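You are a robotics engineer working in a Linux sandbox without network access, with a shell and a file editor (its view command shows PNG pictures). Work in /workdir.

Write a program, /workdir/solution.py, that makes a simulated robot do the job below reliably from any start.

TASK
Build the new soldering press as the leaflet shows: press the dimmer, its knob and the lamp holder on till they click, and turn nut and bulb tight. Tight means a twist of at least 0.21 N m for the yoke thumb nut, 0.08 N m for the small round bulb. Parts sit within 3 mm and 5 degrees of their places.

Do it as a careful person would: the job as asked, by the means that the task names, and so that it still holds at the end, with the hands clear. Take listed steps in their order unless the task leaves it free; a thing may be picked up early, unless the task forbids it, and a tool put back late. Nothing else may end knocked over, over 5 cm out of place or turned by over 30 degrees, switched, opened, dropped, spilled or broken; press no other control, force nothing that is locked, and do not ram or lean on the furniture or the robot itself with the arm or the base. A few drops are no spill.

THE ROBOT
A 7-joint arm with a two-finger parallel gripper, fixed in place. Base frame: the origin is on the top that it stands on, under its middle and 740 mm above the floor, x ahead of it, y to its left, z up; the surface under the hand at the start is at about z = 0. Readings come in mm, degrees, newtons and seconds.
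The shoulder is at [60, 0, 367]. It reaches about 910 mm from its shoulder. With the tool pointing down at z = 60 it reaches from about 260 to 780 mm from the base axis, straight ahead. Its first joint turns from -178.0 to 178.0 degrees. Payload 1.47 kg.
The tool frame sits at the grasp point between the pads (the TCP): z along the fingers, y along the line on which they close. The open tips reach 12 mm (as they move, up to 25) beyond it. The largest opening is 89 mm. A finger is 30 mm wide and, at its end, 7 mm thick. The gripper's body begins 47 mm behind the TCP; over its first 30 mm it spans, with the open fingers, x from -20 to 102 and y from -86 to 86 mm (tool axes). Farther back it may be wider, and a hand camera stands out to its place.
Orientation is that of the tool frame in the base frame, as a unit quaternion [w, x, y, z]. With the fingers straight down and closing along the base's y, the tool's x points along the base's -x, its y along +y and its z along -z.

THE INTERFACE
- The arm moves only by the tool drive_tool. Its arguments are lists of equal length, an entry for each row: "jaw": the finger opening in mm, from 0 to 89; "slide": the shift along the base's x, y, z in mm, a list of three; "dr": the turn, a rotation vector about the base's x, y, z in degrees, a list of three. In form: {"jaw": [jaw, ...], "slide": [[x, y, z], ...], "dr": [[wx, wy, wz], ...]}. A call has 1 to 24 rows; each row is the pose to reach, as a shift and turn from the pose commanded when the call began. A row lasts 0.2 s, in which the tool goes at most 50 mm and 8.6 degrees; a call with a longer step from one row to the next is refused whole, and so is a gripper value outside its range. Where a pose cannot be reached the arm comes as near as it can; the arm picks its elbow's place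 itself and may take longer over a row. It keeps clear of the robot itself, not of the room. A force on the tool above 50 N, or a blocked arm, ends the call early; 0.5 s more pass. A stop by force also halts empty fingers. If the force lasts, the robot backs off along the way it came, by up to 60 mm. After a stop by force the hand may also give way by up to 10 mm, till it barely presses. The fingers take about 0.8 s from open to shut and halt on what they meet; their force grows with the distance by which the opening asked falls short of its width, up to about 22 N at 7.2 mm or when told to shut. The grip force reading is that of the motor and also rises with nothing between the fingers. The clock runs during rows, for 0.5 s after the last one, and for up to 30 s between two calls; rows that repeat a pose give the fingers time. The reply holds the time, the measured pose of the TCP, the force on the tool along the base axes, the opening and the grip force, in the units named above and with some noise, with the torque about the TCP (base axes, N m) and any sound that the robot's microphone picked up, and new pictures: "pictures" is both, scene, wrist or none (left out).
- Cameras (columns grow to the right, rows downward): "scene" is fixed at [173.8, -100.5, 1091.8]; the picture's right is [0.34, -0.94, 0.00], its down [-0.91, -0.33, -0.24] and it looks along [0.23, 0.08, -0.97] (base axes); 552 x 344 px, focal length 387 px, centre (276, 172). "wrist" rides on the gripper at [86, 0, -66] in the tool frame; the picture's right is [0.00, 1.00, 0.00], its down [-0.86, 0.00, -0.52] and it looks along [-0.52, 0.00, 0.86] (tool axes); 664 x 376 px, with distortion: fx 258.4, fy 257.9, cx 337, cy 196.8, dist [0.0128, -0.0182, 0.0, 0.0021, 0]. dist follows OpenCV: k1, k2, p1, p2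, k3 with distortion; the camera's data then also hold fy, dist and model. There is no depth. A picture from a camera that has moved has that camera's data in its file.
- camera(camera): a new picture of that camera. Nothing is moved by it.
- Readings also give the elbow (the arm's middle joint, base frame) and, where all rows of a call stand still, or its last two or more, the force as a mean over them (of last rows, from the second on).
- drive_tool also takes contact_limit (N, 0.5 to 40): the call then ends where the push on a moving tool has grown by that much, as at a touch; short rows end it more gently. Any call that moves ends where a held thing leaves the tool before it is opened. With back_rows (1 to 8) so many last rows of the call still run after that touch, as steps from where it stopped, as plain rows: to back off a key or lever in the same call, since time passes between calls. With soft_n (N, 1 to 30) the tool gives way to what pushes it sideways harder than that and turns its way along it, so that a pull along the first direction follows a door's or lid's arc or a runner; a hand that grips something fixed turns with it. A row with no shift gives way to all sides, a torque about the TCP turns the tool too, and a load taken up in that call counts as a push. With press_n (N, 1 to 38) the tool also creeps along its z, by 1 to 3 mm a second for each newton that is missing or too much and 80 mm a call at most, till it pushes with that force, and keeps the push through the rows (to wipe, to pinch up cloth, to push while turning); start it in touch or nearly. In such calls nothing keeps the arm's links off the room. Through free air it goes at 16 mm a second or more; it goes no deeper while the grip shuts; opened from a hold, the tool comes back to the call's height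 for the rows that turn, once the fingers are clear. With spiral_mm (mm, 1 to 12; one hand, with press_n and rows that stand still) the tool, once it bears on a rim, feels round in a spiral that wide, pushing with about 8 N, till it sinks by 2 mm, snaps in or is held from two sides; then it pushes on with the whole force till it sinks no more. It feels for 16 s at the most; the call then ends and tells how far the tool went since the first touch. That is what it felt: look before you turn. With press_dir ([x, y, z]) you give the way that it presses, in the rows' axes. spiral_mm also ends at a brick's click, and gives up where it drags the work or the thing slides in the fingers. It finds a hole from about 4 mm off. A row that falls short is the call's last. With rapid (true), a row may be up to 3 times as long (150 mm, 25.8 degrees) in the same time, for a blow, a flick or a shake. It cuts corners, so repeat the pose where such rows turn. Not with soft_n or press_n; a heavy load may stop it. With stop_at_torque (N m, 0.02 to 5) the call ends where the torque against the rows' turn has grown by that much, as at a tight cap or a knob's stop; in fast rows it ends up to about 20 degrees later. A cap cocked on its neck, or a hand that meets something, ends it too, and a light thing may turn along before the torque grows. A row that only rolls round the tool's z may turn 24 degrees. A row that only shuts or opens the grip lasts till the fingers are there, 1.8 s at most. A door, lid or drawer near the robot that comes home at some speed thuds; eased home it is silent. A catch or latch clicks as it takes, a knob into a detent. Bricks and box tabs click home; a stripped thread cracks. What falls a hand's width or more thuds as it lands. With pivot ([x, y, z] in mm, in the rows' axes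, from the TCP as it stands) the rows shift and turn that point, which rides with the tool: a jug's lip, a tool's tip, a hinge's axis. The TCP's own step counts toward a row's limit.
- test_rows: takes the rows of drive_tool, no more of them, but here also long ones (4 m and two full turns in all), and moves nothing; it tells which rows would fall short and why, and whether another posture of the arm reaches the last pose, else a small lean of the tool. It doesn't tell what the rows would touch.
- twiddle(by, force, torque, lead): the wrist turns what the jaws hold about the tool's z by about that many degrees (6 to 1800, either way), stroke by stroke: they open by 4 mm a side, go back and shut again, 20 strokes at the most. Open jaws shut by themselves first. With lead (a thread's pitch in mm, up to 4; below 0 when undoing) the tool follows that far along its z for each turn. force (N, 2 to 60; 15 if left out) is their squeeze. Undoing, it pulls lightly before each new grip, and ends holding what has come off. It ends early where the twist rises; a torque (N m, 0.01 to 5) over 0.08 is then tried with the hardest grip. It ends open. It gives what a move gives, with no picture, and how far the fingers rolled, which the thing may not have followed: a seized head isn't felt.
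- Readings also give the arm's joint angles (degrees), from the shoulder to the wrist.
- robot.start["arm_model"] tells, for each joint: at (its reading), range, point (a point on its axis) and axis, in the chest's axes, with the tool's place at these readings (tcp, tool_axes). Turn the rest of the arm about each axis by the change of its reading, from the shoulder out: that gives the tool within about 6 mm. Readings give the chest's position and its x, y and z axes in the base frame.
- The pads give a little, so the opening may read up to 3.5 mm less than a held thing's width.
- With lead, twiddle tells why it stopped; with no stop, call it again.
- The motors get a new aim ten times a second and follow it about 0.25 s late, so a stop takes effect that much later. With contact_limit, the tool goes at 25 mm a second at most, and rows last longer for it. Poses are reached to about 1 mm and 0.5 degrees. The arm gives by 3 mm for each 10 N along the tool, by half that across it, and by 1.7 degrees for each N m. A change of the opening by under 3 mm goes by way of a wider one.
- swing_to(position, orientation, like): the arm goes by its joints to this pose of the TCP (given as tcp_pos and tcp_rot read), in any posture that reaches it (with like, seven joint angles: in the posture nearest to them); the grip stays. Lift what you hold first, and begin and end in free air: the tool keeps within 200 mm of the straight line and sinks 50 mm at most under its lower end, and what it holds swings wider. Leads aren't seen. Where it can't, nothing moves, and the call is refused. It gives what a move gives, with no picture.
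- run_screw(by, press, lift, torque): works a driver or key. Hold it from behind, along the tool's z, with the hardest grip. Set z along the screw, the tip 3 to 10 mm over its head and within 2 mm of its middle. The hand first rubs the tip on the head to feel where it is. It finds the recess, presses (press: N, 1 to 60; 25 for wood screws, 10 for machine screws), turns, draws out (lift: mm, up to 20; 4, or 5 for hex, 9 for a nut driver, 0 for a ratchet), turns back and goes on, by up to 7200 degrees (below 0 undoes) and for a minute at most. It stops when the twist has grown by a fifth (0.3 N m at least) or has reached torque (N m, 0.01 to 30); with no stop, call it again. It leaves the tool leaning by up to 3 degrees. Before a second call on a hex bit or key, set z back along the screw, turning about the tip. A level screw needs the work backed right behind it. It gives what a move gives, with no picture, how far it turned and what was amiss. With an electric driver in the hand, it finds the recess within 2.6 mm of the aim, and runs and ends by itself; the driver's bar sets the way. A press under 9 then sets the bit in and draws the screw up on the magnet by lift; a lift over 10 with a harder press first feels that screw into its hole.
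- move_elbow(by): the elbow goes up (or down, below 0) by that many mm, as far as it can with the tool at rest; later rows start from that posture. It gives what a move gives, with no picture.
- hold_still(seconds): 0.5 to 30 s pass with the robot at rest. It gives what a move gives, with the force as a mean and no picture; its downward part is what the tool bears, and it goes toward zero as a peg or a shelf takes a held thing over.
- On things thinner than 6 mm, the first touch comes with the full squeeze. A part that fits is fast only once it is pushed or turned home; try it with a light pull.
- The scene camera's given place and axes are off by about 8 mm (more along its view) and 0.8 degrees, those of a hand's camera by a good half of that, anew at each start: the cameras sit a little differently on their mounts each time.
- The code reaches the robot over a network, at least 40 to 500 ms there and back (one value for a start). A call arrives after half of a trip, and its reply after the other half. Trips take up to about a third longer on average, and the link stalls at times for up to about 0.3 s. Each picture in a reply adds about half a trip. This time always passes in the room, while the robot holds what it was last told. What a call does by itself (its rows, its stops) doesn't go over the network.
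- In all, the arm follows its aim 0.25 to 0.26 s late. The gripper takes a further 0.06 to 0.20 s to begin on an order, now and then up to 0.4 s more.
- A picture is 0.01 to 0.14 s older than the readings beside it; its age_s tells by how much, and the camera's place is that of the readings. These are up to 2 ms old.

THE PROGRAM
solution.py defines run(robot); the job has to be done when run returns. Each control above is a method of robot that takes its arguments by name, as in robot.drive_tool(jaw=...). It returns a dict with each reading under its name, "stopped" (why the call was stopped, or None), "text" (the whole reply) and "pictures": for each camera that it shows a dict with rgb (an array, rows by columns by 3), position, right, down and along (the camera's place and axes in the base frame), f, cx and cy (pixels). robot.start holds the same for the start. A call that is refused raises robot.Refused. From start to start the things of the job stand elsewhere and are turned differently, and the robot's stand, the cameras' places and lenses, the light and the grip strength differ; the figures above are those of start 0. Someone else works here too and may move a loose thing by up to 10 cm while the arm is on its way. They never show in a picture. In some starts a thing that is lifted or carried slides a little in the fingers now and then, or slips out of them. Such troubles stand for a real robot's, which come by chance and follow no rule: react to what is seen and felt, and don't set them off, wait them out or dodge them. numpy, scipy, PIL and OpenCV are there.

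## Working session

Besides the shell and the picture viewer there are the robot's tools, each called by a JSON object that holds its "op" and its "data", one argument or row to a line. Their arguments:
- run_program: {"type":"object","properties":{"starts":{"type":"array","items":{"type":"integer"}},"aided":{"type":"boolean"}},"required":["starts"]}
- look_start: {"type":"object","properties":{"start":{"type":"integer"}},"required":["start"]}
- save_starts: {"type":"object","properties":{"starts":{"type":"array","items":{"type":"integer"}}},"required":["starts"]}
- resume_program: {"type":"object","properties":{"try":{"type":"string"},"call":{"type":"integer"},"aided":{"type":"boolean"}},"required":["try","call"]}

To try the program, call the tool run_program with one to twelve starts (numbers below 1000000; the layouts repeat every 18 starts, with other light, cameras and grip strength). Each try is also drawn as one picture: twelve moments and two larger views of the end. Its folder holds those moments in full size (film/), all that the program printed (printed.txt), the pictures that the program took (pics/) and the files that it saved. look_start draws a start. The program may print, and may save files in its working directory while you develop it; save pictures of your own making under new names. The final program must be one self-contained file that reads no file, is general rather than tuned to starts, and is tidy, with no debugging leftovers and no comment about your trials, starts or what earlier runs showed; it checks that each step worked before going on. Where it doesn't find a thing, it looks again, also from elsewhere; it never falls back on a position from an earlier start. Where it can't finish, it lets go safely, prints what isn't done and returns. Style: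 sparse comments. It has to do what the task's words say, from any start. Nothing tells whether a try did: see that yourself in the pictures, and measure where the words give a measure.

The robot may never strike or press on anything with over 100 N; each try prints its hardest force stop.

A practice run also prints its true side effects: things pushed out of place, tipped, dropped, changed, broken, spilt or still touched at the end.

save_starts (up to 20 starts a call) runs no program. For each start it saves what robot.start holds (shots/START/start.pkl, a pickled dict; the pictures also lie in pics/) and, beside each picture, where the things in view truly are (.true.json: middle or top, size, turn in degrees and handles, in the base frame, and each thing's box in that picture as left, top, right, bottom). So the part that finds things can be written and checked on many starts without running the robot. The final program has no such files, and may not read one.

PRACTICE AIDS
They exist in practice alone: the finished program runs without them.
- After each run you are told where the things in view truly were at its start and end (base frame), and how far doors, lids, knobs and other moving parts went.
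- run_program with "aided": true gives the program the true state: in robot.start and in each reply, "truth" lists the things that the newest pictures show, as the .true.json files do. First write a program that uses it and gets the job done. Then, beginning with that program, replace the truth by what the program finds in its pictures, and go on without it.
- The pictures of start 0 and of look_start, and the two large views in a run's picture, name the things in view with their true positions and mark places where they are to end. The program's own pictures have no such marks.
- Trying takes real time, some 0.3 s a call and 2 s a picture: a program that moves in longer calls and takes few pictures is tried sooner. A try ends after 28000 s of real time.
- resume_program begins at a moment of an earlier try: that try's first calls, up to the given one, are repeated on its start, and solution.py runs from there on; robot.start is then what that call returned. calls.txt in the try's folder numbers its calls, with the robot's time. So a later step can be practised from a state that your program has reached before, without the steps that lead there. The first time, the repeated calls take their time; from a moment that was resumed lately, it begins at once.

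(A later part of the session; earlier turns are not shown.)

```bash
cd /workdir && cat src/40_kinematics.py src/50_arm.py
```

```text
# ---------------------------------------------------------------- the arm's shape

SHOULDER = np.array([60.0, 0, 367])
LINKS = {2: (52.5, 0, 293), 3: (-77.5, 0, 342.5), 5: (-76, 0, 246.8)}
JOINT_LOW = np.array([-170, -110, -170, 32, -170, -88, -168.0])
JOINT_HIGH = np.array([170, 112, 170, 176, 170, 170, 168.0])
ROBOT = [block((-140, 140), (-132, 220), (66, 102)), post(115, (0, 70)), post(70, (100, 430), 60, 0),
         post(45, (100, 1400), -102, 170)]
CAMERA = frame(Y, unit([-0.856, 0, -0.517]), unit([-0.517, 0, 0.856]), (86.4, 0, -66.2))


def chain(q):
    """Joint frames, joint places and tool poses for rows of joint angles."""
    q = np.radians(np.atleast_2d(q))
    n = len(q)
    R, p = np.tile(np.eye(3), (n, 1, 1)), np.tile(SHOULDER, (n, 1))
    frames, places = [], []
    for i in range(7):
        a, b = (2, 0) if i % 2 else (0, 1)
        c, s = np.cos(q[:, i, None]), np.sin(q[:, i, None])
        R, old = R.copy(), R
        R[:, :, a] = c * old[:, :, a] + s * old[:, :, b]
        R[:, :, b] = c * old[:, :, b] - s * old[:, :, a]
        frames.append(R)
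        places.append(p)
        if i in LINKS:
            p = p + R @ np.array(LINKS[i], float)
    tool = np.tile(np.eye(4), (n, 1, 1))
    tool[:, :3, :3], tool[:, :3, 3] = R * [-1, -1, 1], p
    return frames, places, tool


def first_guess(T):
    z = T[:, :3, 2]
    w = T[:, :3, 3] - 246.8 * z - SHOULDER
    out = unit(w * [1, 1, 0])
    side = np.cross(Z, out)
    x6 = unit(np.cross(side, z))
    w = w + 76 * x6
    a, b = 297.7, 351.2
    d = np.clip(np.linalg.norm(w, axis=1), 100, 640)
    bend = np.arccos((d * d - a * a - b * b) / (2 * a * b))
    lean = np.arctan2((w * out).sum(1), w[:, 2]) - np.arctan2(b * np.sin(bend), a + b * np.cos(bend))
    q = np.zeros((len(T), 7))
    q[:, 0] = np.degrees(np.arctan2(out[:, 1], out[:, 0]))
    q[:, 1] = np.degrees(lean) - 10.2
    q[:, 3] = np.degrees(bend) + 22.9
    q[:, 5] = np.degrees(np.arctan2((z * out).sum(1), z[:, 2])) % 360 - q[:, 1] - q[:, 3]
    x7 = -T[:, :3, 0]
    q[:, 6] = np.degrees(np.arctan2((x7 * np.cross(z, x6)).sum(1), (x7 * x6).sum(1)))
    return q


def solve(T, seed=None, rounds=16):
    """Joint angles with the elbow up for each pose, and how much room is left to the joints' limits."""
    T = np.asarray(T).reshape(-1, 4, 4)
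    q = first_guess(T) if seed is None else np.broadcast_to(seed, (len(T), 7)).copy()
    for k in range(rounds + 1):
        frames, places, tool = chain(q)
        e = np.hstack([(T[:, :3, 3] - tool[:, :3, 3]) / 300,
                       0.5 * np.cross(tool[:, :3, :3], T[:, :3, :3], axis=1).sum(2)])
        if k == rounds:
            break
        axes = np.stack([R[:, :, 1 if i % 2 else 2] for i, R in enumerate(frames)], 1)
        arms = tool[:, None, :3, 3] - np.stack(places, 1)
        J = np.concatenate([np.cross(axes, arms) / 300, axes], 2)
        pull = -np.radians(q) * [0, 0, 0.4, 0, 0.12, 0, 0] * (k < rounds - 4)
        rest = e - np.einsum('nij,ni->nj', J, pull)
        step = pull + (J @ np.linalg.solve(J.transpose(0, 2, 1) @ J + 4e-4 * np.eye(6), rest[..., None]))[..., 0]
        q = q + np.degrees(step) / np.maximum(1, np.abs(step).max(1, keepdims=True) / 0.4)
    room = np.minimum(q - JOINT_LOW, JOINT_HIGH - q).min(1)
    facing = (tool[:, :3, :3] * T[:, :3, :3]).sum((1, 2)) > 2.9
    return q, np.where((np.abs(e).max(1) < 0.004) & facing, room, -99.0)


def tip_reach(opening):
    return np.interp(opening, [0, 10, 20, 35, 50, 70, 89], [24.8, 25.3, 25.3, 24.7, 22.9, 18.8, 12.4])


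def balls(xs, ys, zs, r):
    return [(x, y, z, r) for x in xs for y in ys for z in zs]


def hand_balls(opening):
    """Spheres that fill the fingers and the hand, in tool axes."""
    y, z = opening / 2, tip_reach(opening)
    finger = (balls((-12, -6, 0, 6, 12), [y + 3.5], (z - 3.2, z - 9, z - 15), 3.7)
              + balls((-15, 15), (y + 1, y + 6), [z - 0.5], 0.5)
              + balls((-10, 0, 10), [y + 6.5], (z - 22, z - 30, z - 38), 7)
              + balls((-7, 7), [y + 13], [z - 50], 11)
              + balls((-4, 4), [y + 21], [z - 67], 13)
              + balls([0], [np.interp(opening, [0, 89], [43, 74])], [np.interp(opening, [0, 89], [-58, -80])], 14))
    finger = np.array(finger)
    body = (balls((-10, 10), (-36, -18, 0, 18, 36), [-61], 15)
            + balls([0], (-24, 0, 24), [-84], 28) + balls([0], (-18, 18), [-115], 34)
            + balls([0], [0], (-150, -180), 46) + balls([0], (-42, 42), [-172], 14)
            + balls([-44], (-8, 8), (-95, -112, -130), 15)
            + [(90, 0, -78, 23), (66, 0, -104, 11), (48, 0, -118, 12)])
    return np.vstack([finger, finger * [1, -1, 1, 1], body])


def arm_balls(q):
    """Spheres along the forearm and the wrist, for rows of joint angles."""
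    frames, places, _ = chain(q)
    spots = [(3, (0, 0, 0), 62), (3, (-60, 0, 50), 56), (3, (-77, 0, 110), 52), (3, (-77, 0, 160), 52),
             (4, (0, 0, -130), 58), (4, (0, 0, -70), 66), (4, (0, 45, 0), 46), (4, (0, -45, 0), 46),
             (5, (0, 0, 0), 50), (5, (-76, 0, 0), 50), (5, (-76, 0, 45), 46), (5, (-38, 0, 20), 48)]
    return np.stack([np.column_stack([places[j] + frames[j] @ np.array(p, float), np.full(len(places[j]), r)])
                     for j, p, r in spots], 1)


def placed(T, spheres):
    """The spheres as seen from outside, for each of the poses."""
    T = np.asarray(T).reshape(-1, 4, 4)
    centres = spheres[:, :3] @ T[:, :3, :3].transpose(0, 2, 1) + T[:, None, :3, 3]
    return np.concatenate([centres, np.broadcast_to(spheres[:, 3:], centres.shape[:2] + (1,))], 2)


def clearance(spheres, blocks):
    """Least distance of each set of spheres from the blocks: (pose, half sizes, round or not)."""
    best = np.full(len(spheres), 60.0)
    if not len(spheres):
        return best
    flat = spheres.reshape(-1, 4).astype(np.float32)
    owner = np.repeat(np.arange(len(spheres)), spheres.shape[1])
    low, high = (flat[:, :3] - flat[:, 3:] - 25).T.copy(), (flat[:, :3] + flat[:, 3:] + 25).T.copy()
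    for T, half, is_round in blocks:
        span = np.abs(T[:3, :3]) @ half
        a, b = T[:3, 3] - span, T[:3, 3] + span
        near = np.flatnonzero((low[2] < b[2]) & (low[0] < b[0]) & (high[0] > a[0])
                              & (low[1] < b[1]) & (high[1] > a[1]))
        if not len(near):
            continue
        d = np.abs((flat[near, :3] - T[:3, 3]) @ T[:3, :3])
        d = np.column_stack([np.hypot(d[:, 0], d[:, 1]), d[:, 2]]) - half[1:] if is_round else d - half
        dist = np.linalg.norm(np.maximum(d, 0), axis=1) + np.minimum(d.max(1), 0) - flat[near, 3]
        np.minimum.at(best, owner[near], dist)
    return best


def camera_pose(target, direction, distance, roll=0.0):
    """Tool pose whose camera sees the target in the middle; at roll 0 the picture's top is away from the robot."""
    along = unit(direction)
    out = unit((np.asarray(target) - SHOULDER) * [1, 1, 0])
    right = unit(np.cross(along, apply(turn(Z, roll), out)))
    return frame(right, np.cross(along, right), along, target - distance * along) @ inv(CAMERA)


# ---------------------------------------------------------------- moving

class Trouble(Exception):
    pass


class Dropped(Trouble):
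    pass


def tool_pose(reading):
    w, x, y, z = reading['tcp_rot']
    T = shift(reading['tcp_pos'])
    T[:3, :3] = Rotation.from_quat([x, y, z, w]).as_matrix()
    return T


def room_for(T, q, blocks, hand):
    return np.minimum(clearance(placed(T, hand), blocks), clearance(arm_balls(q), blocks))


def spaced(path, step, angle=8.0):
    """Rows along a dense path, none longer than the given step."""
    rows, last = [], path[0]
    for T, after in zip(path[1:], path[2:] + [None]):
        if after is None or np.any(np.array(gap(last, after)) > (step, angle)):
            rows += line(last, T, step, angle)
            last = T
    return rows


class Arm:
    def __init__(self, robot):
        self.robot = robot
        self.reading = robot.start
        self.jaw = 89.0
        self.snaps = self.pops = 0  # snap joints heard to take and to come off
        self.resume()

    @property
    def tool(self):
        return tool_pose(self.reading)

    @property
    def joints(self):
        return np.array(self.reading['joint angles'])

    @property
    def opening(self):
        return self.reading['opening']

    @property
    def force(self):
        return np.array(self.reading.get('mean force') or self.reading['ft_force'])

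    def resume(self):
        """Takes the measured pose for the commanded one; later readings refine that."""
        self.aim, self.readings = shift(-self.give()) @ self.tool, 1

    def give(self):
        """How far the present force pushes the tool from its commanded place."""
        force, z = self.force, self.tool[:3, 2]
        return 0.15 * (force + z * (force @ z)) * (np.linalg.norm(force) > 3)

    def call(self, name, **arguments):
        try:
            reply = getattr(self.robot, name)(**arguments)
        except self.robot.Refused as refusal:
            raise Trouble(f'{name} was refused: {refusal}')
        heard = reply.get('heard') or ''
        self.snaps += heard.count('snap')
        self.pops += heard.count('pop')
        if 'tcp_pos' in reply:
            self.reading = reply
        return reply

    def rows(self, poses, jaw=None, **options):
        """Runs through the poses; tells whether the last one was reached without a stop."""
        self.jaw = self.jaw if jaw is None else float(np.clip(jaw, 0, 89))
        poses = list(poses)
        while poses:
            some, poses = poses[:24], poses[24:]
            self.call('drive_tool', jaw=[self.jaw] * len(some),
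                      slide=[(T[:3, 3] - self.aim[:3, 3]).tolist() for T in some],
                      dr=[rotvec(T @ inv(self.aim)).tolist() for T in some], **options)
            stop = self.reading['stopped']
            if stop and 'line' in stop:
                path = sum((line(a, b, 0.1, 0.2) for a, b in zip([self.aim] + some, some)), [self.aim])
                self.aim = min(path, key=lambda T: sum(gap(T, self.tool)))
            elif stop and 'measured' in stop:
                self.aim = self.tool
            elif stop or 'press_n' in options or 'soft_n' in options:
                self.resume()
            else:
                self.aim = some[-1]
            if stop:
                return False
        if not options and np.linalg.norm(self.force) < 2.5 and gap(self.aim, self.tool)[0] < 8:
            self.readings = min(self.readings + 1, 4)
            self.aim = blend(self.aim, self.tool, 1 / self.readings)
        return True

    def straight(self, goal, step=30.0, **options):
        return self.rows(line(self.aim, goal, step, 8), **options)

    def raise_by(self, height, **options):
        return self.straight(shift(height * Z) @ self.aim, **options)

    def touch(self, goal, limit, step=5.0):
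        """Goes straight to the goal unless something is met; tells whether it got there."""
        return self.rows(line(self.aim, goal, step, 2), contact_limit=limit)

    def settle(self, goal, tolerance, point=(0, 0, 0)):
        """Nudges the tool till this point of it is over its goal. The joints' steps fall differently at each height."""
        for rise in (0, 0.5, -0.5, 1, 0.25, 1.4, -0.25, 0.75, -0.8, 1.2, 0):
            miss = apply(goal, point) - apply(self.tool, point)
            if np.hypot(*miss[:2]) < tolerance and abs(miss[2]) < 1.8:
                break
            if not self.rows([shift(miss * (0.5, 0.5, 1) + rise * Z) @ self.aim], contact_limit=5):
                break

    def set_jaw(self, jaw):
        self.rows([self.aim], jaw)

    def swing(self, T, q):
        x, y, z, w = Rotation.from_matrix(T[:3, :3]).as_quat()
        self.call('swing_to', position=T[:3, 3].tolist(), orientation=[w, x, y, z], like=q.tolist())
        self.resume()
        return not self.reading['stopped']

    def route(self, goal, q_goal, blocks, hand):
        """Up, across by the joints and down again, as low as is clear of the blocks."""
        start, q_start = self.aim, self.joints
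        spare = room_for([start, goal], [q_start, q_goal], blocks, hand) - 2.5
        lowest = min(start[2, 3], goal[2, 3])

        def legs(T, q, height):
            rise = max(0, height - T[2, 3])
            inward = unit((SHOULDER - T[:3, 3]) * [1, 1, 0])
            ways = [(-T[:3, 2], 0), (2 * Z + inward, 0), (2 * Z - inward, 0), (Z, 20), (Z + inward, 0), (Z, 40)]
            for way, lean in [(Z, 0)] + ways * int(rise > 0):
                leaning = about(T[:3, 3], turn(np.cross(Z, inward), lean)) @ T
                leg = [T] + line(T, shift(unit(way) * rise / max(unit(way)[2], 0.5)) @ leaning, 12)
                q_leg, room = solve(leg, q)
                if room.min() > min(room[0], 0) - 1.5:
                    yield leg, q_leg, room_for(leg, q_leg, blocks, hand)

        def wanted(path, ends, most):
            run = np.cumsum([0] + [np.dot(gap(a, b), (1, 2)) for a, b in zip(path, path[1:])])
            ways = np.array([run, run[-1] - run])
            return np.minimum(ends[:, None] + 0.08 * np.maximum(ways - 80, 0), most).min(0)

        for (least, most), rise in product(((11, 18), (3, 9)), (0, 40, 80, 120, 160, 200, 250, 300, 360, 430)):
            ends = np.minimum(spare, least)
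            ups = [leg for leg in legs(start, q_start, lowest + rise) if leg[2].min() > ends[0]]
            downs = [leg for leg in legs(goal, q_goal, lowest + rise) if leg[2].min() > ends[1]]
            for (up, q_up, room_up), (down, q_down, room_down) in product(ups[:2], downs[:2]):
                n = int(np.abs(q_down[-1] - q_up[-1]).max() / 1.5 + gap(up[-1], down[-1])[0] / 25) + 2
                q_mid = np.linspace(q_up[-1], q_down[-1], n)
                across = [up[-1]] + list(chain(q_mid[1:-1])[2]) + [down[-1]]
                room = np.concatenate([room_up, room_for(across, q_mid, blocks, hand), room_down[::-1]])
                if np.all(room >= wanted(up + across + down[::-1], ends, most)):
                    return up, across, q_mid, down[::-1]
        raise Trouble('no clear way')

    def travel(self, goal, q_goal, blocks, hand):
        for _ in range(3):
            up, across, q_mid, down = self.route(goal, q_goal, blocks, hand)
            if np.abs(q_mid[-1] - q_mid[0]).max() < 22:
                done = self.rows(spaced(up, 35) + spaced(across, 40) + spaced(down, 35))
            else:
                done = gap(up[0], up[-1])[0] < 1 or self.rows(spaced(up, 35))
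                for k in swings(across):
                    done = done and self.swing(across[k], q_mid[k])
                done = done and self.rows(spaced([self.aim] + down, 35))
            if not done:
                raise Trouble(f'stopped on the way: {self.reading["stopped"]}')
            distance, angle = gap(self.tool, goal)
            if distance < 5 and angle < 2:
                return
            self.resume()
        raise Trouble('the arm falls short')


def swings(path):
    """Where to halt along a path by the joints, so that each piece is nearly straight and does not sag."""
    p = np.array(path)[:, :3, 3]
    bulge = np.linalg.norm(p - np.linspace(p[0], p[-1], len(p)), axis=1).max()
    if len(p) < 5 or (bulge < 120 and p[:, 2].min() > min(p[0, 2], p[-1, 2]) - 30):
        return [len(p) - 1]
    half = len(p) // 2
    return swings(path[:half + 1]) + [half + k for k in swings(path[half:])]
```

```bash
cd /workdir && cat src/45_fitting.py src/47_search.py
```

```text
# ---------------------------------------------------------------- fitting shapes to pictures

def finger_blocks(opening):
    y, z = opening / 2, tip_reach(opening)
    one = [((-16.5, 16.5), (y - 0.6, y + 8), (z - 18, z + 1.2)), ((-17, 17), (y - 0.6, y + 15), (z - 45, z - 15)),
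           ((-20, 20), (y - 1, y + 26), (z - 60, z - 38)), ((-20, 20), (y - 6, y + 44), (z - 100, z - 54))]
    return [block(x, sorted(side * np.array(ys)), zs) for x, ys, zs in one for side in (-1, 1)]


def likeness(rgb, colour):
    """How well pixels match a colour, from 0 to 1, whatever the shade or the glare."""
    def hue(c):
        r, g, b = np.moveaxis(np.log(c + 25), -1, 0)
        return (r - g) / 0.085, (b - g) / 0.13, (r + g) / 0.6

    seen = hue(np.asarray(rgb, np.float32))
    misses = [sum((a - b) ** 2 for a, b in zip(seen, hue(np.hypot(colour, glare, dtype=np.float32))))
              for glare in (0, 45, 75)]
    return np.exp(-0.5 * np.min(misses, 0))


class Lens:
    """Corrections to a camera's given place and to its colours."""

    def __init__(self):
        self.mount, self.drift, self.gain = np.eye(4), np.eye(4), np.ones(3, np.float32)
        self.pairs = [np.eye(3, 7)]

    def compare(self, place, tool):
        """Learns how far, along the base's axes, the given places lie off those that the arm's readings imply."""
        self.pairs.append(np.column_stack([tool[:3, :3], np.eye(3), place - (tool @ CAMERA)[:3, 3]]))
        rows = np.vstack(self.pairs)
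        self.drift = shift(-np.linalg.lstsq(rows[:, :6], rows[:, 6], rcond=None)[0][3:])


class View:
    def __init__(self, picture, lens, tool=None, opening=89.0):
        self.rgb = picture['rgb']
        self.given = frame(picture['right'], picture['down'], picture['along'], picture['position'])
        self.lens = lens
        self.focus = np.array([picture['f'], picture.get('fy', picture['f'])])
        self.centre = np.array([picture['cx'], picture['cy']]) - 0.5
        self.dist = picture.get('dist', np.zeros(5))
        self.size = np.array(self.rgb.shape[1::-1])
        self.tool = tool
        self.fingers = [] if tool is None else moved(tool, finger_blocks(opening))
        self.tone = cv2.GaussianBlur(np.sqrt(self.rgb.astype(np.float32) + 6) * 16, (0, 0), 0.6)

    @property
    def camera(self):
        return self.lens.drift @ self.given @ self.lens.mount

    @property
    def eye(self):
        return self.camera[:3, 3]

    def project(self, points):
        p = apply(inv(self.camera), points)
        depth = np.maximum(p[..., 2], 1)
        x, y = np.clip(p[..., 0] / depth, -2, 2), np.clip(p[..., 1] / depth, -2, 2)
        k1, k2, p1, p2, k3 = self.dist
        r2 = x * x + y * y
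        s = np.minimum(r2, 2.6)
        g = 1 + s * (k1 + s * (k2 + s * k3))
        bent = np.stack([x * g + 2 * p1 * x * y + p2 * (r2 + 2 * x * x),
                         y * g + 2 * p2 * x * y + p1 * (r2 + 2 * y * y)], -1)
        return self.centre + self.focus * bent

    def inside(self, pixels, margin=3):
        return ((pixels > margin) & (pixels < self.size - 1 - margin)).all(-1)

    def sample(self, image, pixels):
        return cv2.remap(image, pixels.astype(np.float32), None, cv2.INTER_LINEAR, borderMode=cv2.BORDER_REPLICATE)

    def on_plane(self, pixels, height):
        flat = (np.asarray(pixels, float) - self.centre) / self.focus
        rays = np.concatenate([flat, np.ones(flat.shape[:-1] + (1,))], -1) @ self.camera[:3, :3].T
        return self.eye + rays * (height - self.eye[2]) / np.minimum(rays[..., 2:], -1e-3)

    def open_sight(self, screens):
        """1 where neither the fingers nor the screens are in the picture."""
        mask = np.ones(self.rgb.shape[:2], np.float32)
        for T, half, _ in self.fingers + list(screens):
            corners = apply(T, CORNERS * half)
            ahead = apply(inv(self.camera), corners)[:, 2] > 5
            if ahead.sum() > 2:
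                cv2.fillConvexPoly(mask, cv2.convexHull(self.project(corners[ahead]).astype(np.int32)), 0)
        return mask

    def visible(self, shape, T, screens=()):
        points, across, shown = shape.contour(apply(inv(T), self.eye))
        points, across = apply(T, points), across @ T[:3, :3].T
        shown &= self.inside(self.project(points))
        own = moved(T, shape.blocks, -0.25)
        shown[shown] = ~hidden(points[shown], self.eye, own + self.fingers + list(screens))
        return points[shown], across[shown], shown

    def colours(self, shape, T, screens=()):
        """The colours seen on the shape's upward faces, and those it is painted with."""
        points, normals = apply(T, shape.spots[:, :3]), shape.spots[:, 3:6] @ T[:3, :3].T
        shown = (normals[:, 2] > (0.5 if shape.cover == 1 else -1)) & self.inside(self.project(points))
        shown &= (normals * unit(self.eye - points)).sum(1) > 0.35
        shown[shown] = ~hidden((points + normals)[shown], self.eye,
                               moved(T, shape.blocks) + self.fingers + list(screens))
        columns, rows = np.round(self.project(points[shown])).astype(int).T
        return self.rgb[rows, columns] * self.lens.gain, shape.spots[shown, 6:]

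    def edges_near(self, points, across, reach):
        """Offsets (px) and strengths of the edges found across each point, and how the offset moves with it."""
        pixels = self.project(points)
        slope = np.stack([self.project(points + 0.1 * e) - pixels for e in np.eye(3)], 2) * 10
        along = unit(np.einsum('nij,nj->ni', slope, np.cross(across, unit(self.eye - points))))
        normal = along[:, ::-1] * (1, -1)
        offsets = np.arange(-reach - 1.5, reach + 1.6, 0.5)
        track = pixels[:, None] + offsets[:, None] * normal[:, None]
        left, middle, right = (self.sample(self.tone, track + s * along[:, None]) for s in (-1.2, 0, 1.2))
        mean = (left + middle + right) / 3
        step = np.linalg.norm(mean[:, 2:] - mean[:, :-2], axis=2)
        sideways = np.linalg.norm(left - right, axis=2)[:, 1:-1] / 2.4
        a, b, c = step[:, :-2], step[:, 1:-1], step[:, 2:]
        peak = (b >= a) & (b > c)
        where = offsets[2:-2] + 0.25 * (a - c) / np.minimum(a - 2 * b + c, -1e-6) * peak
        clean = np.maximum(b - 2 * sideways[:, 1:-1], 0)
        strength = peak * clean ** 2 / (clean ** 2 + 25) * (0.5 + 0.5 * b / (step.max(1, keepdims=True) + 1e-6))
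        return where, strength, np.einsum('ni,nij->nj', normal, slope)


def pulls(where, strength, offset, width):
    """Each point's distance to its likeliest edge, and the trust in it."""
    miss = where - offset[:, None]
    weight = strength * np.exp(-0.5 * (miss / width) ** 2)
    total = weight.sum(1)
    return (weight * miss).sum(1) / (total + 1e-9), weight.max(1) * np.minimum(total / (total + 0.02), 1)


class Fit:
    def __init__(self, pose, support, count, spread):
        self.pose, self.support, self.count, self.spread = pose, support, count, spread


def fit(shape, start, views, slack, screens=(), axes=np.eye(4), pivot=None, widths=(4, 2, 1, 0.6)):
    """The pose near the start at which the shape's edges lie on the pictures' edges.

    slack holds the expected errors of the start: three shifts and three turns along the given axes.
    """
    pivot = apply(start, shape.creases[:, :3].mean(0)) if pivot is None else pivot
    basis = np.kron(np.eye(2), axes[:3, :3]) * np.multiply(slack, [1, 1, 1] + [np.pi / 180] * 3)
    x, T = np.zeros(6), start
    for width in widths:
        rows, found = [], []
        for view in views:
            points, across, _ = view.visible(shape, T, screens)
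            if len(points) > 3:
                where, strength, slope = view.edges_near(points, across, np.ceil(2.2 * width))
                rows.append(np.hstack([slope, np.cross(points - pivot - basis[:3] @ x, slope)]) @ basis)
                found.append((where, strength))
        if not rows:
            return Fit(start, 0.0, 0, np.array(slack, float))
        J, dx = np.vstack(rows), np.zeros(6)
        where, strength = (np.vstack(column) for column in zip(*found))
        for _ in range(6):
            miss, trust = pulls(where, strength, J @ dx, width)
            W = J.T * trust / (0.6 + 0.35 * width) ** 2
            H = W @ J + np.eye(6)
            dx = dx + np.linalg.solve(H, W @ miss - x - dx)
        x = x + dx
        twist = basis @ x
        T = shift(twist[:3]) @ about(pivot, turn(np.degrees(twist[3:]))) @ start
    trust = pulls(where, strength, J @ dx, 0.8)[1]
    return Fit(T, trust.mean(), len(trust), np.sqrt(np.diag(np.linalg.inv(H))) * slack)


def colour_match(shape, T, views, screens=()):
    seen, painted = (np.vstack(column) for column in zip(*(view.colours(shape, T, screens) for view in views)))
    coats = [(painted == colour).all(1) for colour in np.unique(painted, axis=0)]
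    shares = [likeness(seen[coat], painted[coat][0]).mean() for coat in coats]
    trust = min(1, len(seen) / 10)
    return trust * np.average(shares, weights=np.sqrt(np.sum(coats, 1))) + 0.5 * (1 - trust) if coats else 0.5


def calibrate(things, views, lens, widths):
    """Fits the camera's mount together with the places of things that stand on the bench."""
    poses = [T for _, T in things]
    slack = np.array([5, 5, 10, 0.015, 0.015, 0.015] + [30, 30, 0.5, 0.2] * len(things))
    x = np.zeros(len(slack))
    for width in widths:
        rows, found = [], []
        for view in views:
            for k, ((shape, _), T) in enumerate(zip(things, poses)):
                others = sum((moved(P, s.blocks) for (s, _), P in zip(things, poses) if P is not T), [])
                points, across, _ = view.visible(shape, T, others)
                if len(points) > 3:
                    where, strength, slope = view.edges_near(points, across, np.ceil(2.2 * width))
                    R = view.camera[:3, :3]
                    J = np.zeros((len(points), len(slack)))
                    J[:, :6] = -np.hstack([slope @ R, np.cross(points - view.eye, slope) @ R])
                    J[:, 6 + 4 * k:10 + 4 * k] = np.column_stack([slope, np.cross(points - T[:3, 3], slope)[:, 2]])
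                    rows.append(J * slack)
                    found.append((where, strength))
        J, dx = np.vstack(rows), np.zeros(len(slack))
        where, strength = (np.vstack(column) for column in zip(*found))
        for _ in range(6):
            miss, trust = pulls(where, strength, J @ dx, width)
            W = J.T * trust / (0.6 + 0.35 * width) ** 2
            dx = dx + np.linalg.solve(W @ J + np.eye(len(slack)), W @ miss - x - dx)
        x, step = x + dx, dx * slack
        lens.mount = lens.mount @ shift(step[:3]) @ turn(np.degrees(step[3:6]))
        poses = [shift(s[:3]) @ T @ turn(Z, np.degrees(s[3])) for s, T in zip(step[6:].reshape(-1, 4), poses)]
    return poses, pulls(where, strength, J @ dx, 0.8)[1].mean()


# ---------------------------------------------------------------- searching the bench

def thinned(rows, count):
    return rows[np.linspace(0, len(rows) - 1, min(len(rows), count)).astype(int)]


class Chart:
    """The edges and colours that several views show, laid flat at any height over a stretch of the bench."""
    MARGIN = 70

    def __init__(self, views, T, half, cell=2.0, screens=(), rise=4.0):
        self.views, self.T, self.step = views, T, np.array([cell, cell, rise])
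        xs, ys = (np.arange(-h, h + 0.1, cell) for h in half)
        self.grid = np.stack(np.broadcast_arrays(xs, ys[:, None], 0.0), -1)
        self.images = [np.dstack([cv2.GaussianBlur(view.tone, (0, 0), 0.4 * cell * view.focus[0] / view.eye[2]),
                                  view.open_sight(screens)]) for view in views]
        self.maps = {}

    def lay(self, level):
        points = apply(self.T, self.grid + level * self.step * Z).astype(np.float32)
        sums, total = np.zeros(points.shape[:2] + (5,), np.float32), 1e-4
        for view, image in zip(self.views, self.images):
            flat = cv2.remap(image, view.project(points).astype(np.float32), None, cv2.INTER_LINEAR)
            sight = view.eye.astype(np.float32) - points
            weight = cv2.erode(flat[..., 3], None) * (sight[..., 2] ** 2 / (sight * sight).sum(2)) ** 2
            gx, gy = (cv2.Sobel(flat[..., :3], -1, i, 1 - i, scale=1 / 8) for i in (1, 0))
            a, b = (gx * gx - gy * gy).sum(2), 2 * (gx * gy).sum(2)
            size = np.hypot(a, b) + 40
            rgb = np.maximum((flat[..., :3] / 16) ** 2 - 6, 0) * view.lens.gain
            sums += np.dstack([a / size, b / size, rgb]) * weight[..., None]
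            total = total + weight
        self.maps[level, 'rgb'] = sums[..., 2:] / total[..., None]
        for k in (0, 1):
            self.maps[level, k] = np.pad(sums[..., k] / (total + 0.15), self.MARGIN)

    def map(self, level, key):
        """Edges by twice their bearing (key 0 and 1), or the likeness to a colour."""
        if (level, 'rgb') not in self.maps:
            self.lay(level)
        if (level, key) not in self.maps:
            self.maps[level, key] = np.pad(likeness(self.maps[level, 'rgb'], key), self.MARGIN)
        return self.maps[level, key]

    def search(self, shape, rest, yaws, count=4, apart=12.0):
        """The poses in which the shape, seen from above, fits best."""
        h, w = self.grid.shape[:2]
        best, which = np.full((h, w), -1, np.float32), np.zeros((h, w))
        eye = apply(inv(rest), 1e5 * Z)
        points, across, shown = shape.contour(eye)
        shown[shown] = ~hidden(points[shown], eye, moved(np.eye(4), shape.blocks, -0.25))
        edges = thinned(np.hstack([points, across])[shown], 120)
        spots = shape.spots[shape.spots[:, 3:6] @ rest[2, :3] > 0.5]
        spots = thinned(spots[~hidden(spots[:, :3] + spots[:, 3:6], eye, shape.blocks)], 24)
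        for yaw in yaws:
            T = turn(Z, yaw) @ rest
            normals = edges[:, 3:] @ T[:3, :3].T
            twice = 2 * np.arctan2(normals[:, 1], normals[:, 0])
            keys = [0] * len(edges) + [1] * len(edges) + [tuple(colour) for colour in spots[:, 6:]]
            shares = np.concatenate([np.cos(twice) / len(edges), np.sin(twice) / len(edges),
                                     np.full(len(spots), 0.5 / max(len(spots), 1))])
            cells = np.round(apply(T, np.vstack([edges[:, :3], edges[:, :3], spots[:, :3]])) / self.step).astype(int)
            score = np.zeros((h, w), np.float32)
            for (i, j, level), key, share in zip(cells + (self.MARGIN, self.MARGIN, 0), keys, shares):
                cv2.scaleAdd(self.map(level, key)[j:j + h, i:i + w], share, score, score)
            which[score > best] = yaw
            np.maximum(best, score, best)
        found = []
        for _ in range(count):
            j, i = np.unravel_index(best.argmax(), best.shape)
            found.append((best[j, i], self.T @ shift(self.grid[j, i]) @ turn(Z, which[j, i]) @ rest))
            cv2.circle(best, (int(i), int(j)), int(apart / self.step[0]), -1, -1)
        return found
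```

```bash
cd /workdir && cat src/55_watch.py
```

```text
# ---------------------------------------------------------------- looking

TABLE = block((-2000, 2000), (-2000, 2000), (-100, 0))
UNSEEN = block((-2000, 2000), (-2000, 2000), (0, 280))
FOUND = 0.6
FINE = (3, 1.5, 0.8, 0.6)


def yellow_spots(view, count=3):
    xs, ys = np.arange(0, 900, 4.0), np.arange(-700, 700, 4.0)
    grid = np.stack(np.broadcast_arrays(xs, ys[:, None], PLATE), -1)
    pixels = view.project(grid)
    r, g, b = np.moveaxis(view.sample(view.rgb, pixels).astype(np.float32) + 4, 2, 0)
    yellow = cv2.blur(np.clip(np.log(g * g / (r * b)), 0, 0.8) * (r > g) * (g > 50) * view.inside(pixels), (35, 35))
    for _ in range(count):
        j, i = np.unravel_index(yellow.argmax(), yellow.shape)
        yield grid[j, i] * (1, 1, 0)
        cv2.circle(yellow, (int(i), int(j)), 40, 0, -1)


def neighbours(base):
    """Keep-out zones round the work place: the wall, the other kits and their leaflets."""
    zones = [block((-1200, 1200), (460, 600), (0, 1500)), block((-1200, -350), (-110, 240), (0, 50)),
             block((490, 900), (-45, 115), (0, 60))]
    for x in ((-900, -370), (385, 900)):
        zones += moved(shift(0, 248, 0) @ turn(X, 61.6), [block(x, (0, 310), (-90, 0))])
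    return moved(base, zones)


class Watcher(Arm):
    """Knows where things are."""

    def __init__(self, robot):
        super().__init__(robot)
        self.lens = Lens()
        self.parts = kit()
        self.base, self.stand = Thing('base', base_shape()), Thing('stand', stand_shape())
        self.rack, self.leaflet = Thing('rack', rack_shape()), Thing('leaflet', leaflet_shape())
        self.things = {thing.name: thing for thing in
                       [self.base, self.stand, self.rack, self.leaflet] + list(self.parts.values())}
        self.zones = [UNSEEN]
        self.held = self.grasp = None
        self.width = 0.0

    def call(self, name, **arguments):
        reply = super().call(name, **arguments)
        if self.held and (self.opening < self.width - 7 or 'left the tool' in (reply['stopped'] or '')):
            part, self.held = self.held, None
            self.forget(part)
            part.lost_at = self.tool[:3, 3]
            self.resume()
            raise Dropped(f'the {part.name} slipped out of the fingers')
        return reply

    def forget(self, part):
        for rider in self.parts.values():
            if rider.parent is part:
                rider.put(rider.pose)
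        part.put(None)

    def seat(self, step):
        return self.things[step.parent].pose @ step.seat

    def screens(self, *without):
        return ROBOT + [b for thing in self.things.values() if thing not in without for b in thing.blocks]

    def obstacles(self, *without):
        return [TABLE] + self.zones + self.screens(self.held, *without)

    def hand(self):
        spheres = hand_balls(self.opening)
        if self.held:
            spheres = np.vstack([spheres, placed(inv(self.grasp), self.held.shape.balls)[0]])
        return spheres

    def go(self, T, q=None):
        self.travel(T, solve(T)[0][0] if q is None else q, self.obstacles(), self.hand())

    def snap(self):
        if self.held:
            self.held.put(self.tool @ inv(self.grasp))
        picture = self.call('camera', camera='wrist')['pictures']['wrist']
        self.lens.compare(picture['position'], self.tool)
        return View(picture, self.lens, self.tool, self.opening)

    def look(self, point, distance, lean=0.0, earlier=(), subject=None, size=15.0):
        """A picture of the point, if any place allows it, from another side than the earlier pictures."""
        sights = [-Z] + [np.sin(np.radians(a)) * compass(b) - np.cos(np.radians(a)) * Z
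                         for a in (12, 24, 36, 48, 60) for b in range(0, 360, 30)]
        marks = point + size * np.array([(0, 0, 0.3), (1, 0, 0), (-1, 0, 0), (0, 1, 0), (0, -1, 0)])
        screens, tools, costs = self.screens(subject, self.held), [], []
        for sight, far in product(sights, (1, 1.2, 1.5)):
            cost = (abs(angle_between(sight, -Z) - lean) / 15 + 4 * (far - 1)
                    + 6 * hidden(marks, point - sight * distance * far, screens).mean()
                    + sum(max(0, 50 - angle_between(sight, point - view.eye)) / 10 for view in earlier))
            for roll in (0, 35, -35, 70, -70):
                tools.append(camera_pose(point, sight, distance * far, roll))
                costs.append(cost + abs(roll) / 70)
        order = [i for i in np.argsort(costs) if tools[i][2, 2] < -0.25]
        for some in np.array_split(order, 4):
            T = np.array(tools)[some]
            q, room = solve(T)
            fine = (room > 5) & (room_for(T, q, self.obstacles(), self.hand()) > 14)
            effort = np.array(costs)[some] + np.abs(q - self.joints).max(1) / 60
            for i in [i for i in np.argsort(effort) if fine[i]][:3]:
                try:
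                    self.go(T[i], q[i])
                except Trouble:
                    if self.reading['stopped']:
                        raise
                    continue
                return [self.snap()]
        return []

    def find_base(self):
        self.raise_by(max(0, 420 - self.aim[2, 3]))
        for spot in yellow_spots(View(self.robot.start['pictures']['scene'], Lens())):
            views = []
            for lean in (0, 20):
                views += self.look(spot, 450, lean, views)
                if views:
                    chart = Chart(views, shift(spot), (200, 200), 2.5)
                    score, T = chart.search(self.base.shape, np.eye(4), range(0, 360, 3))[0]
                    if score > 0.5:
                        self.base.pose = T
                        return views
        raise Trouble('the base is not to be seen')

    def overview(self, lean=0):
        spots = ((-230, -150), (-230, 130), (30, 150), (290, 250), (290, -60), (30, -190))
        return sum((self.look(apply(self.base.pose, (x, y, 0)), 440, lean, subject=self.base) for x, y in spots), [])

    def calibrate(self, views, widths):
        known = [thing for thing in (self.base, self.stand, self.rack) if thing.local is not None]
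        poses, _ = calibrate([(thing.shape, thing.pose) for thing in known], views, self.lens, widths)
        for thing, T in zip(known, poses):
            thing.pose = shift(0, 0, -T[2, 3]) @ T
        seen = np.vstack([view.colours(self.base.shape, self.base.pose)[0] for view in views])
        self.lens.gain = (self.lens.gain * YELLOW / np.median(seen, 0)).astype(np.float32)

    def find_furniture(self, thing, views, middle, half, yaws, rise=4.0, shape=None):
        shape = shape or thing.shape
        chart = Chart(views, self.base.pose @ shift(*middle, 0), half, 3.0 if rise < 5 else 5.0, ROBOT, rise)
        fits = [fit(shape, T, views, (8, 8, 0.01, 0.01, 0.01, 3), self.screens(thing, *self.parts.values()))
                for _, T in chart.search(shape, np.eye(4), yaws, 3, 25)]
        best = max(fits, key=lambda f: f.support)
        if best.support > 0.33:
            thing.pose = best.pose
        return best.support > 0.33

    def find_stand(self, views):
        loaded = stand_shape()
        for name, place in STAND_PLACES.items():
            if 'rod' not in name and self.parts[name].parent in (None, self.stand):
                loaded.add(self.parts[name].shape, shift(place))
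        return self.find_furniture(self.stand, views, (-230, 50), (250, 290), range(-45, 46, 3), shape=loaded)

    def survey(self):
        views = self.find_base()
        for lean in (0, 18):
            views += self.overview(lean)
            self.calibrate(views, (8, 6, 4, 3, 2, 1))
            self.find_furniture(self.rack, views, (250, 60), (250, 300), range(0, 360, 3))
            if (self.find_furniture(self.leaflet, views, (0, 330), (400, 330), np.arange(-21, 22, 1.5), 268 / 12)
                    and self.find_stand(views)):
                break
        else:
            raise Trouble('the stand or the leaflet is not to be seen')
        for name, place in STAND_PLACES.items():
            self.parts[name].put(self.stand.pose @ shift(place), self.stand)
        self.calibrate(views, (2, 1))
        self.find_parts([part for part in self.parts.values() if part.local is None], views)
        self.zones = neighbours(self.base.pose)
        close = []
        for lean in (35, 35, 10):
            close += self.look(apply(self.base.pose, (0, -20, 35)), 200, lean, close, self.base)
        self.calibrate(views + close, (3, 2, 1, 0.7, 0.7))
        return views + close

    def find_again(self, thing):
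        """Looks for the base, the stand or the rack round its last place."""
        views = []
        for lean in (0, 22):
            views += self.look(thing.pose[:3, 3], 450, lean, views, thing)
        if thing is self.stand:
            return self.find_stand(views)
        middle = apply(inv(self.base.pose), thing.pose[:3, 3])[:2]
        return self.find_furniture(thing, views, middle, (260, 260), range(0, 360, 3))

    def refit(self, thing, views):
        """Follows small shifts of a thing; tells whether the pictures leave no doubt that it has stayed."""
        slack = (1.5, 1.5, 0.1, 0.05, 0.05, 0.5) if thing is self.base else (0.5, 0.5, 0.3, 0.3, 0.3, 1)
        found = fit(thing.shape, thing.pose, views, slack, self.screens(thing), pivot=thing.pose[:3, 3], widths=FINE)
        note('refit', thing.name, '%.2f n %d' % (found.support, found.count), (inv(thing.pose) @ found.pose)[:3, 3], rotvec(inv(thing.pose) @ found.pose))
        if found.support > 0.3 and found.count > 25:
            thing.pose = found.pose
        return found.support > 0.3 or found.count < 100

    def haunts(self, part):
        """Holes, pegs and seats that may hold the part, with the heights at which it can rest there."""
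        step, found = STEPS[part.name], []
        if part.name in STAND_PLACES:
            depth = {'iron': 100, 'rod': 32}.get(part.name.split()[-1], 12)
            found.append((self.stand.pose @ shift(STAND_PLACES[part.name]), [depth, 0]))
        if part.name in RACK_PLACES and self.rack.local is not None:
            found += [(self.rack.pose @ turn(Z, yaw) @ shift(RACK_PLACES[part.name]), [25, 0]) for yaw in (0, 180)]
        if step.parent == 'base' or self.things[step.parent].parent not in (None, self.stand):
            found.append((self.seat(step), step.rims + [0]))
        return found

    def sunk(self, part, T):
        """How far the part, at this pose, has to go up to be out of such a place."""
        depths = [heights[0] - H[2, 3] for place, heights in self.haunts(part) for H in [inv(place) @ T]
                  if np.hypot(*H[:2, 3]) < 6 and H[2, 3] > -6 and H[2, 2] > 0.975]
        return max([0] + depths)

    def judge(self, part, T, views, slack=(4, 4, 2, 3, 3, 8), widths=FINE):
        """The part fitted from this start, with a score for how well edges and colours agree."""
        screens = self.screens(part)
        found = fit(part.shape, T, views, slack, screens, widths=widths)
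        likely = found.support * min(1, found.count / 50) + 0.5 * colour_match(part.shape, found.pose, views, screens)
        found.score = likely / part.shape.cover
        if not self.sunk(part, found.pose):
            overlap = -clearance(placed(found.pose, part.shape.balls), screens + [TABLE])[0]
            found.score -= 0.05 * np.clip(overlap - 3, 0, 10)
        return found

    def find_parts(self, parts, views, middle=None, half=(400, 400), fallen=False):
        """Searches the views for the parts; those that are not there are forgotten."""
        area = self.base.pose.copy()
        area[:3, 3] = apply(area, (50, 40, 0)) if middle is None else middle * (1, 1, 0)
        tall = ROBOT + self.leaflet.blocks + self.base.blocks[-2:]
        chart = Chart(views, area, half, 2.0 if max(half) > 200 else 1.5, tall)
        starts = {}
        for part in parts:
            step = np.degrees(12 / np.linalg.norm(np.diff(part.shape.bounds, axis=0)))
            rests = part.rests if fallen or part.name in RACK_PLACES else part.rests[:1]
            hits = [hit for rest in rests for floor in (0, PLATE, 30)[:3 if fallen else 1]
                    for hit in chart.search(part.shape, shift(floor * Z) @ rest, part.yaws(rest, step), 3)]
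            starts[part] = [T for _, T in sorted(hits, key=lambda hit: -hit[0])[:12 if fallen else 7]]
            if fallen or part.name in RACK_PLACES:
                starts[part] += [T @ shift(h * Z) for T, heights in self.haunts(part) for h in heights]
            self.forget(part)
        for _ in range(min(2, len(parts))):
            for part in parts:
                best = max((self.judge(part, T, views) for T in starts[part]), key=lambda f: f.score)
                part.put(best.pose if best.score > FOUND else None)
                part.score = best.score
        note('found', *['%s %.2f' % (p.name, p.score) for p in parts])

    def look_at(self, part, lean, earlier):
        size = np.diff(part.shape.bounds, axis=0)[0]
        return self.look(part.middle, 150 + 0.7 * size.max(), lean, earlier, part, size.min() / 2)

    def close_up(self, part):
        """Two near pictures of the part, which is fitted anew if it is there."""
        views = []
        for lean in (40, 40) if part.middle[2] > 80 else (15, 35):
            views += self.look_at(part, lean, views)
        starts = [part.pose] + [shift(6 * d) @ part.pose for d in (X, -X, Y, -Y)]
        best = max((self.judge(part, T, views) for T in starts), key=lambda f: f.score)
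        note('close', part.name, len(views), 'score %.2f support %.2f n %d' % (best.score, best.support, best.count), gap(best.pose, part.pose), best.pose[2, 2:])
        if best.score < FOUND:
            return None
        part.pose = part.levelled(best.pose)
        return views

    def locate(self, part):
        """Finds the part: where it was last seen, then round that place, then all over the bench."""
        for attempt in range(6):
            if part.local is not None:
                views = self.close_up(part)
                if not views and part.parent is self.stand and self.find_again(self.stand):
                    views = self.close_up(part)
                if views:
                    return views
                part.lost_at = part.middle
                self.forget(part)
            if part.lost_at is not None and attempt < 2:
                views = []
                for lean in (0, 25, 25):
                    views += self.look(part.lost_at * (1, 1, 0), 360, lean, views)
                self.find_parts([part], views, part.lost_at, (170, 170), fallen=True)
            else:
                self.find_parts([part], self.overview(14 * (attempt % 3)), fallen=True)
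            part.lost_at = None
        raise Trouble(f'the {part.name} is not to be seen')
```

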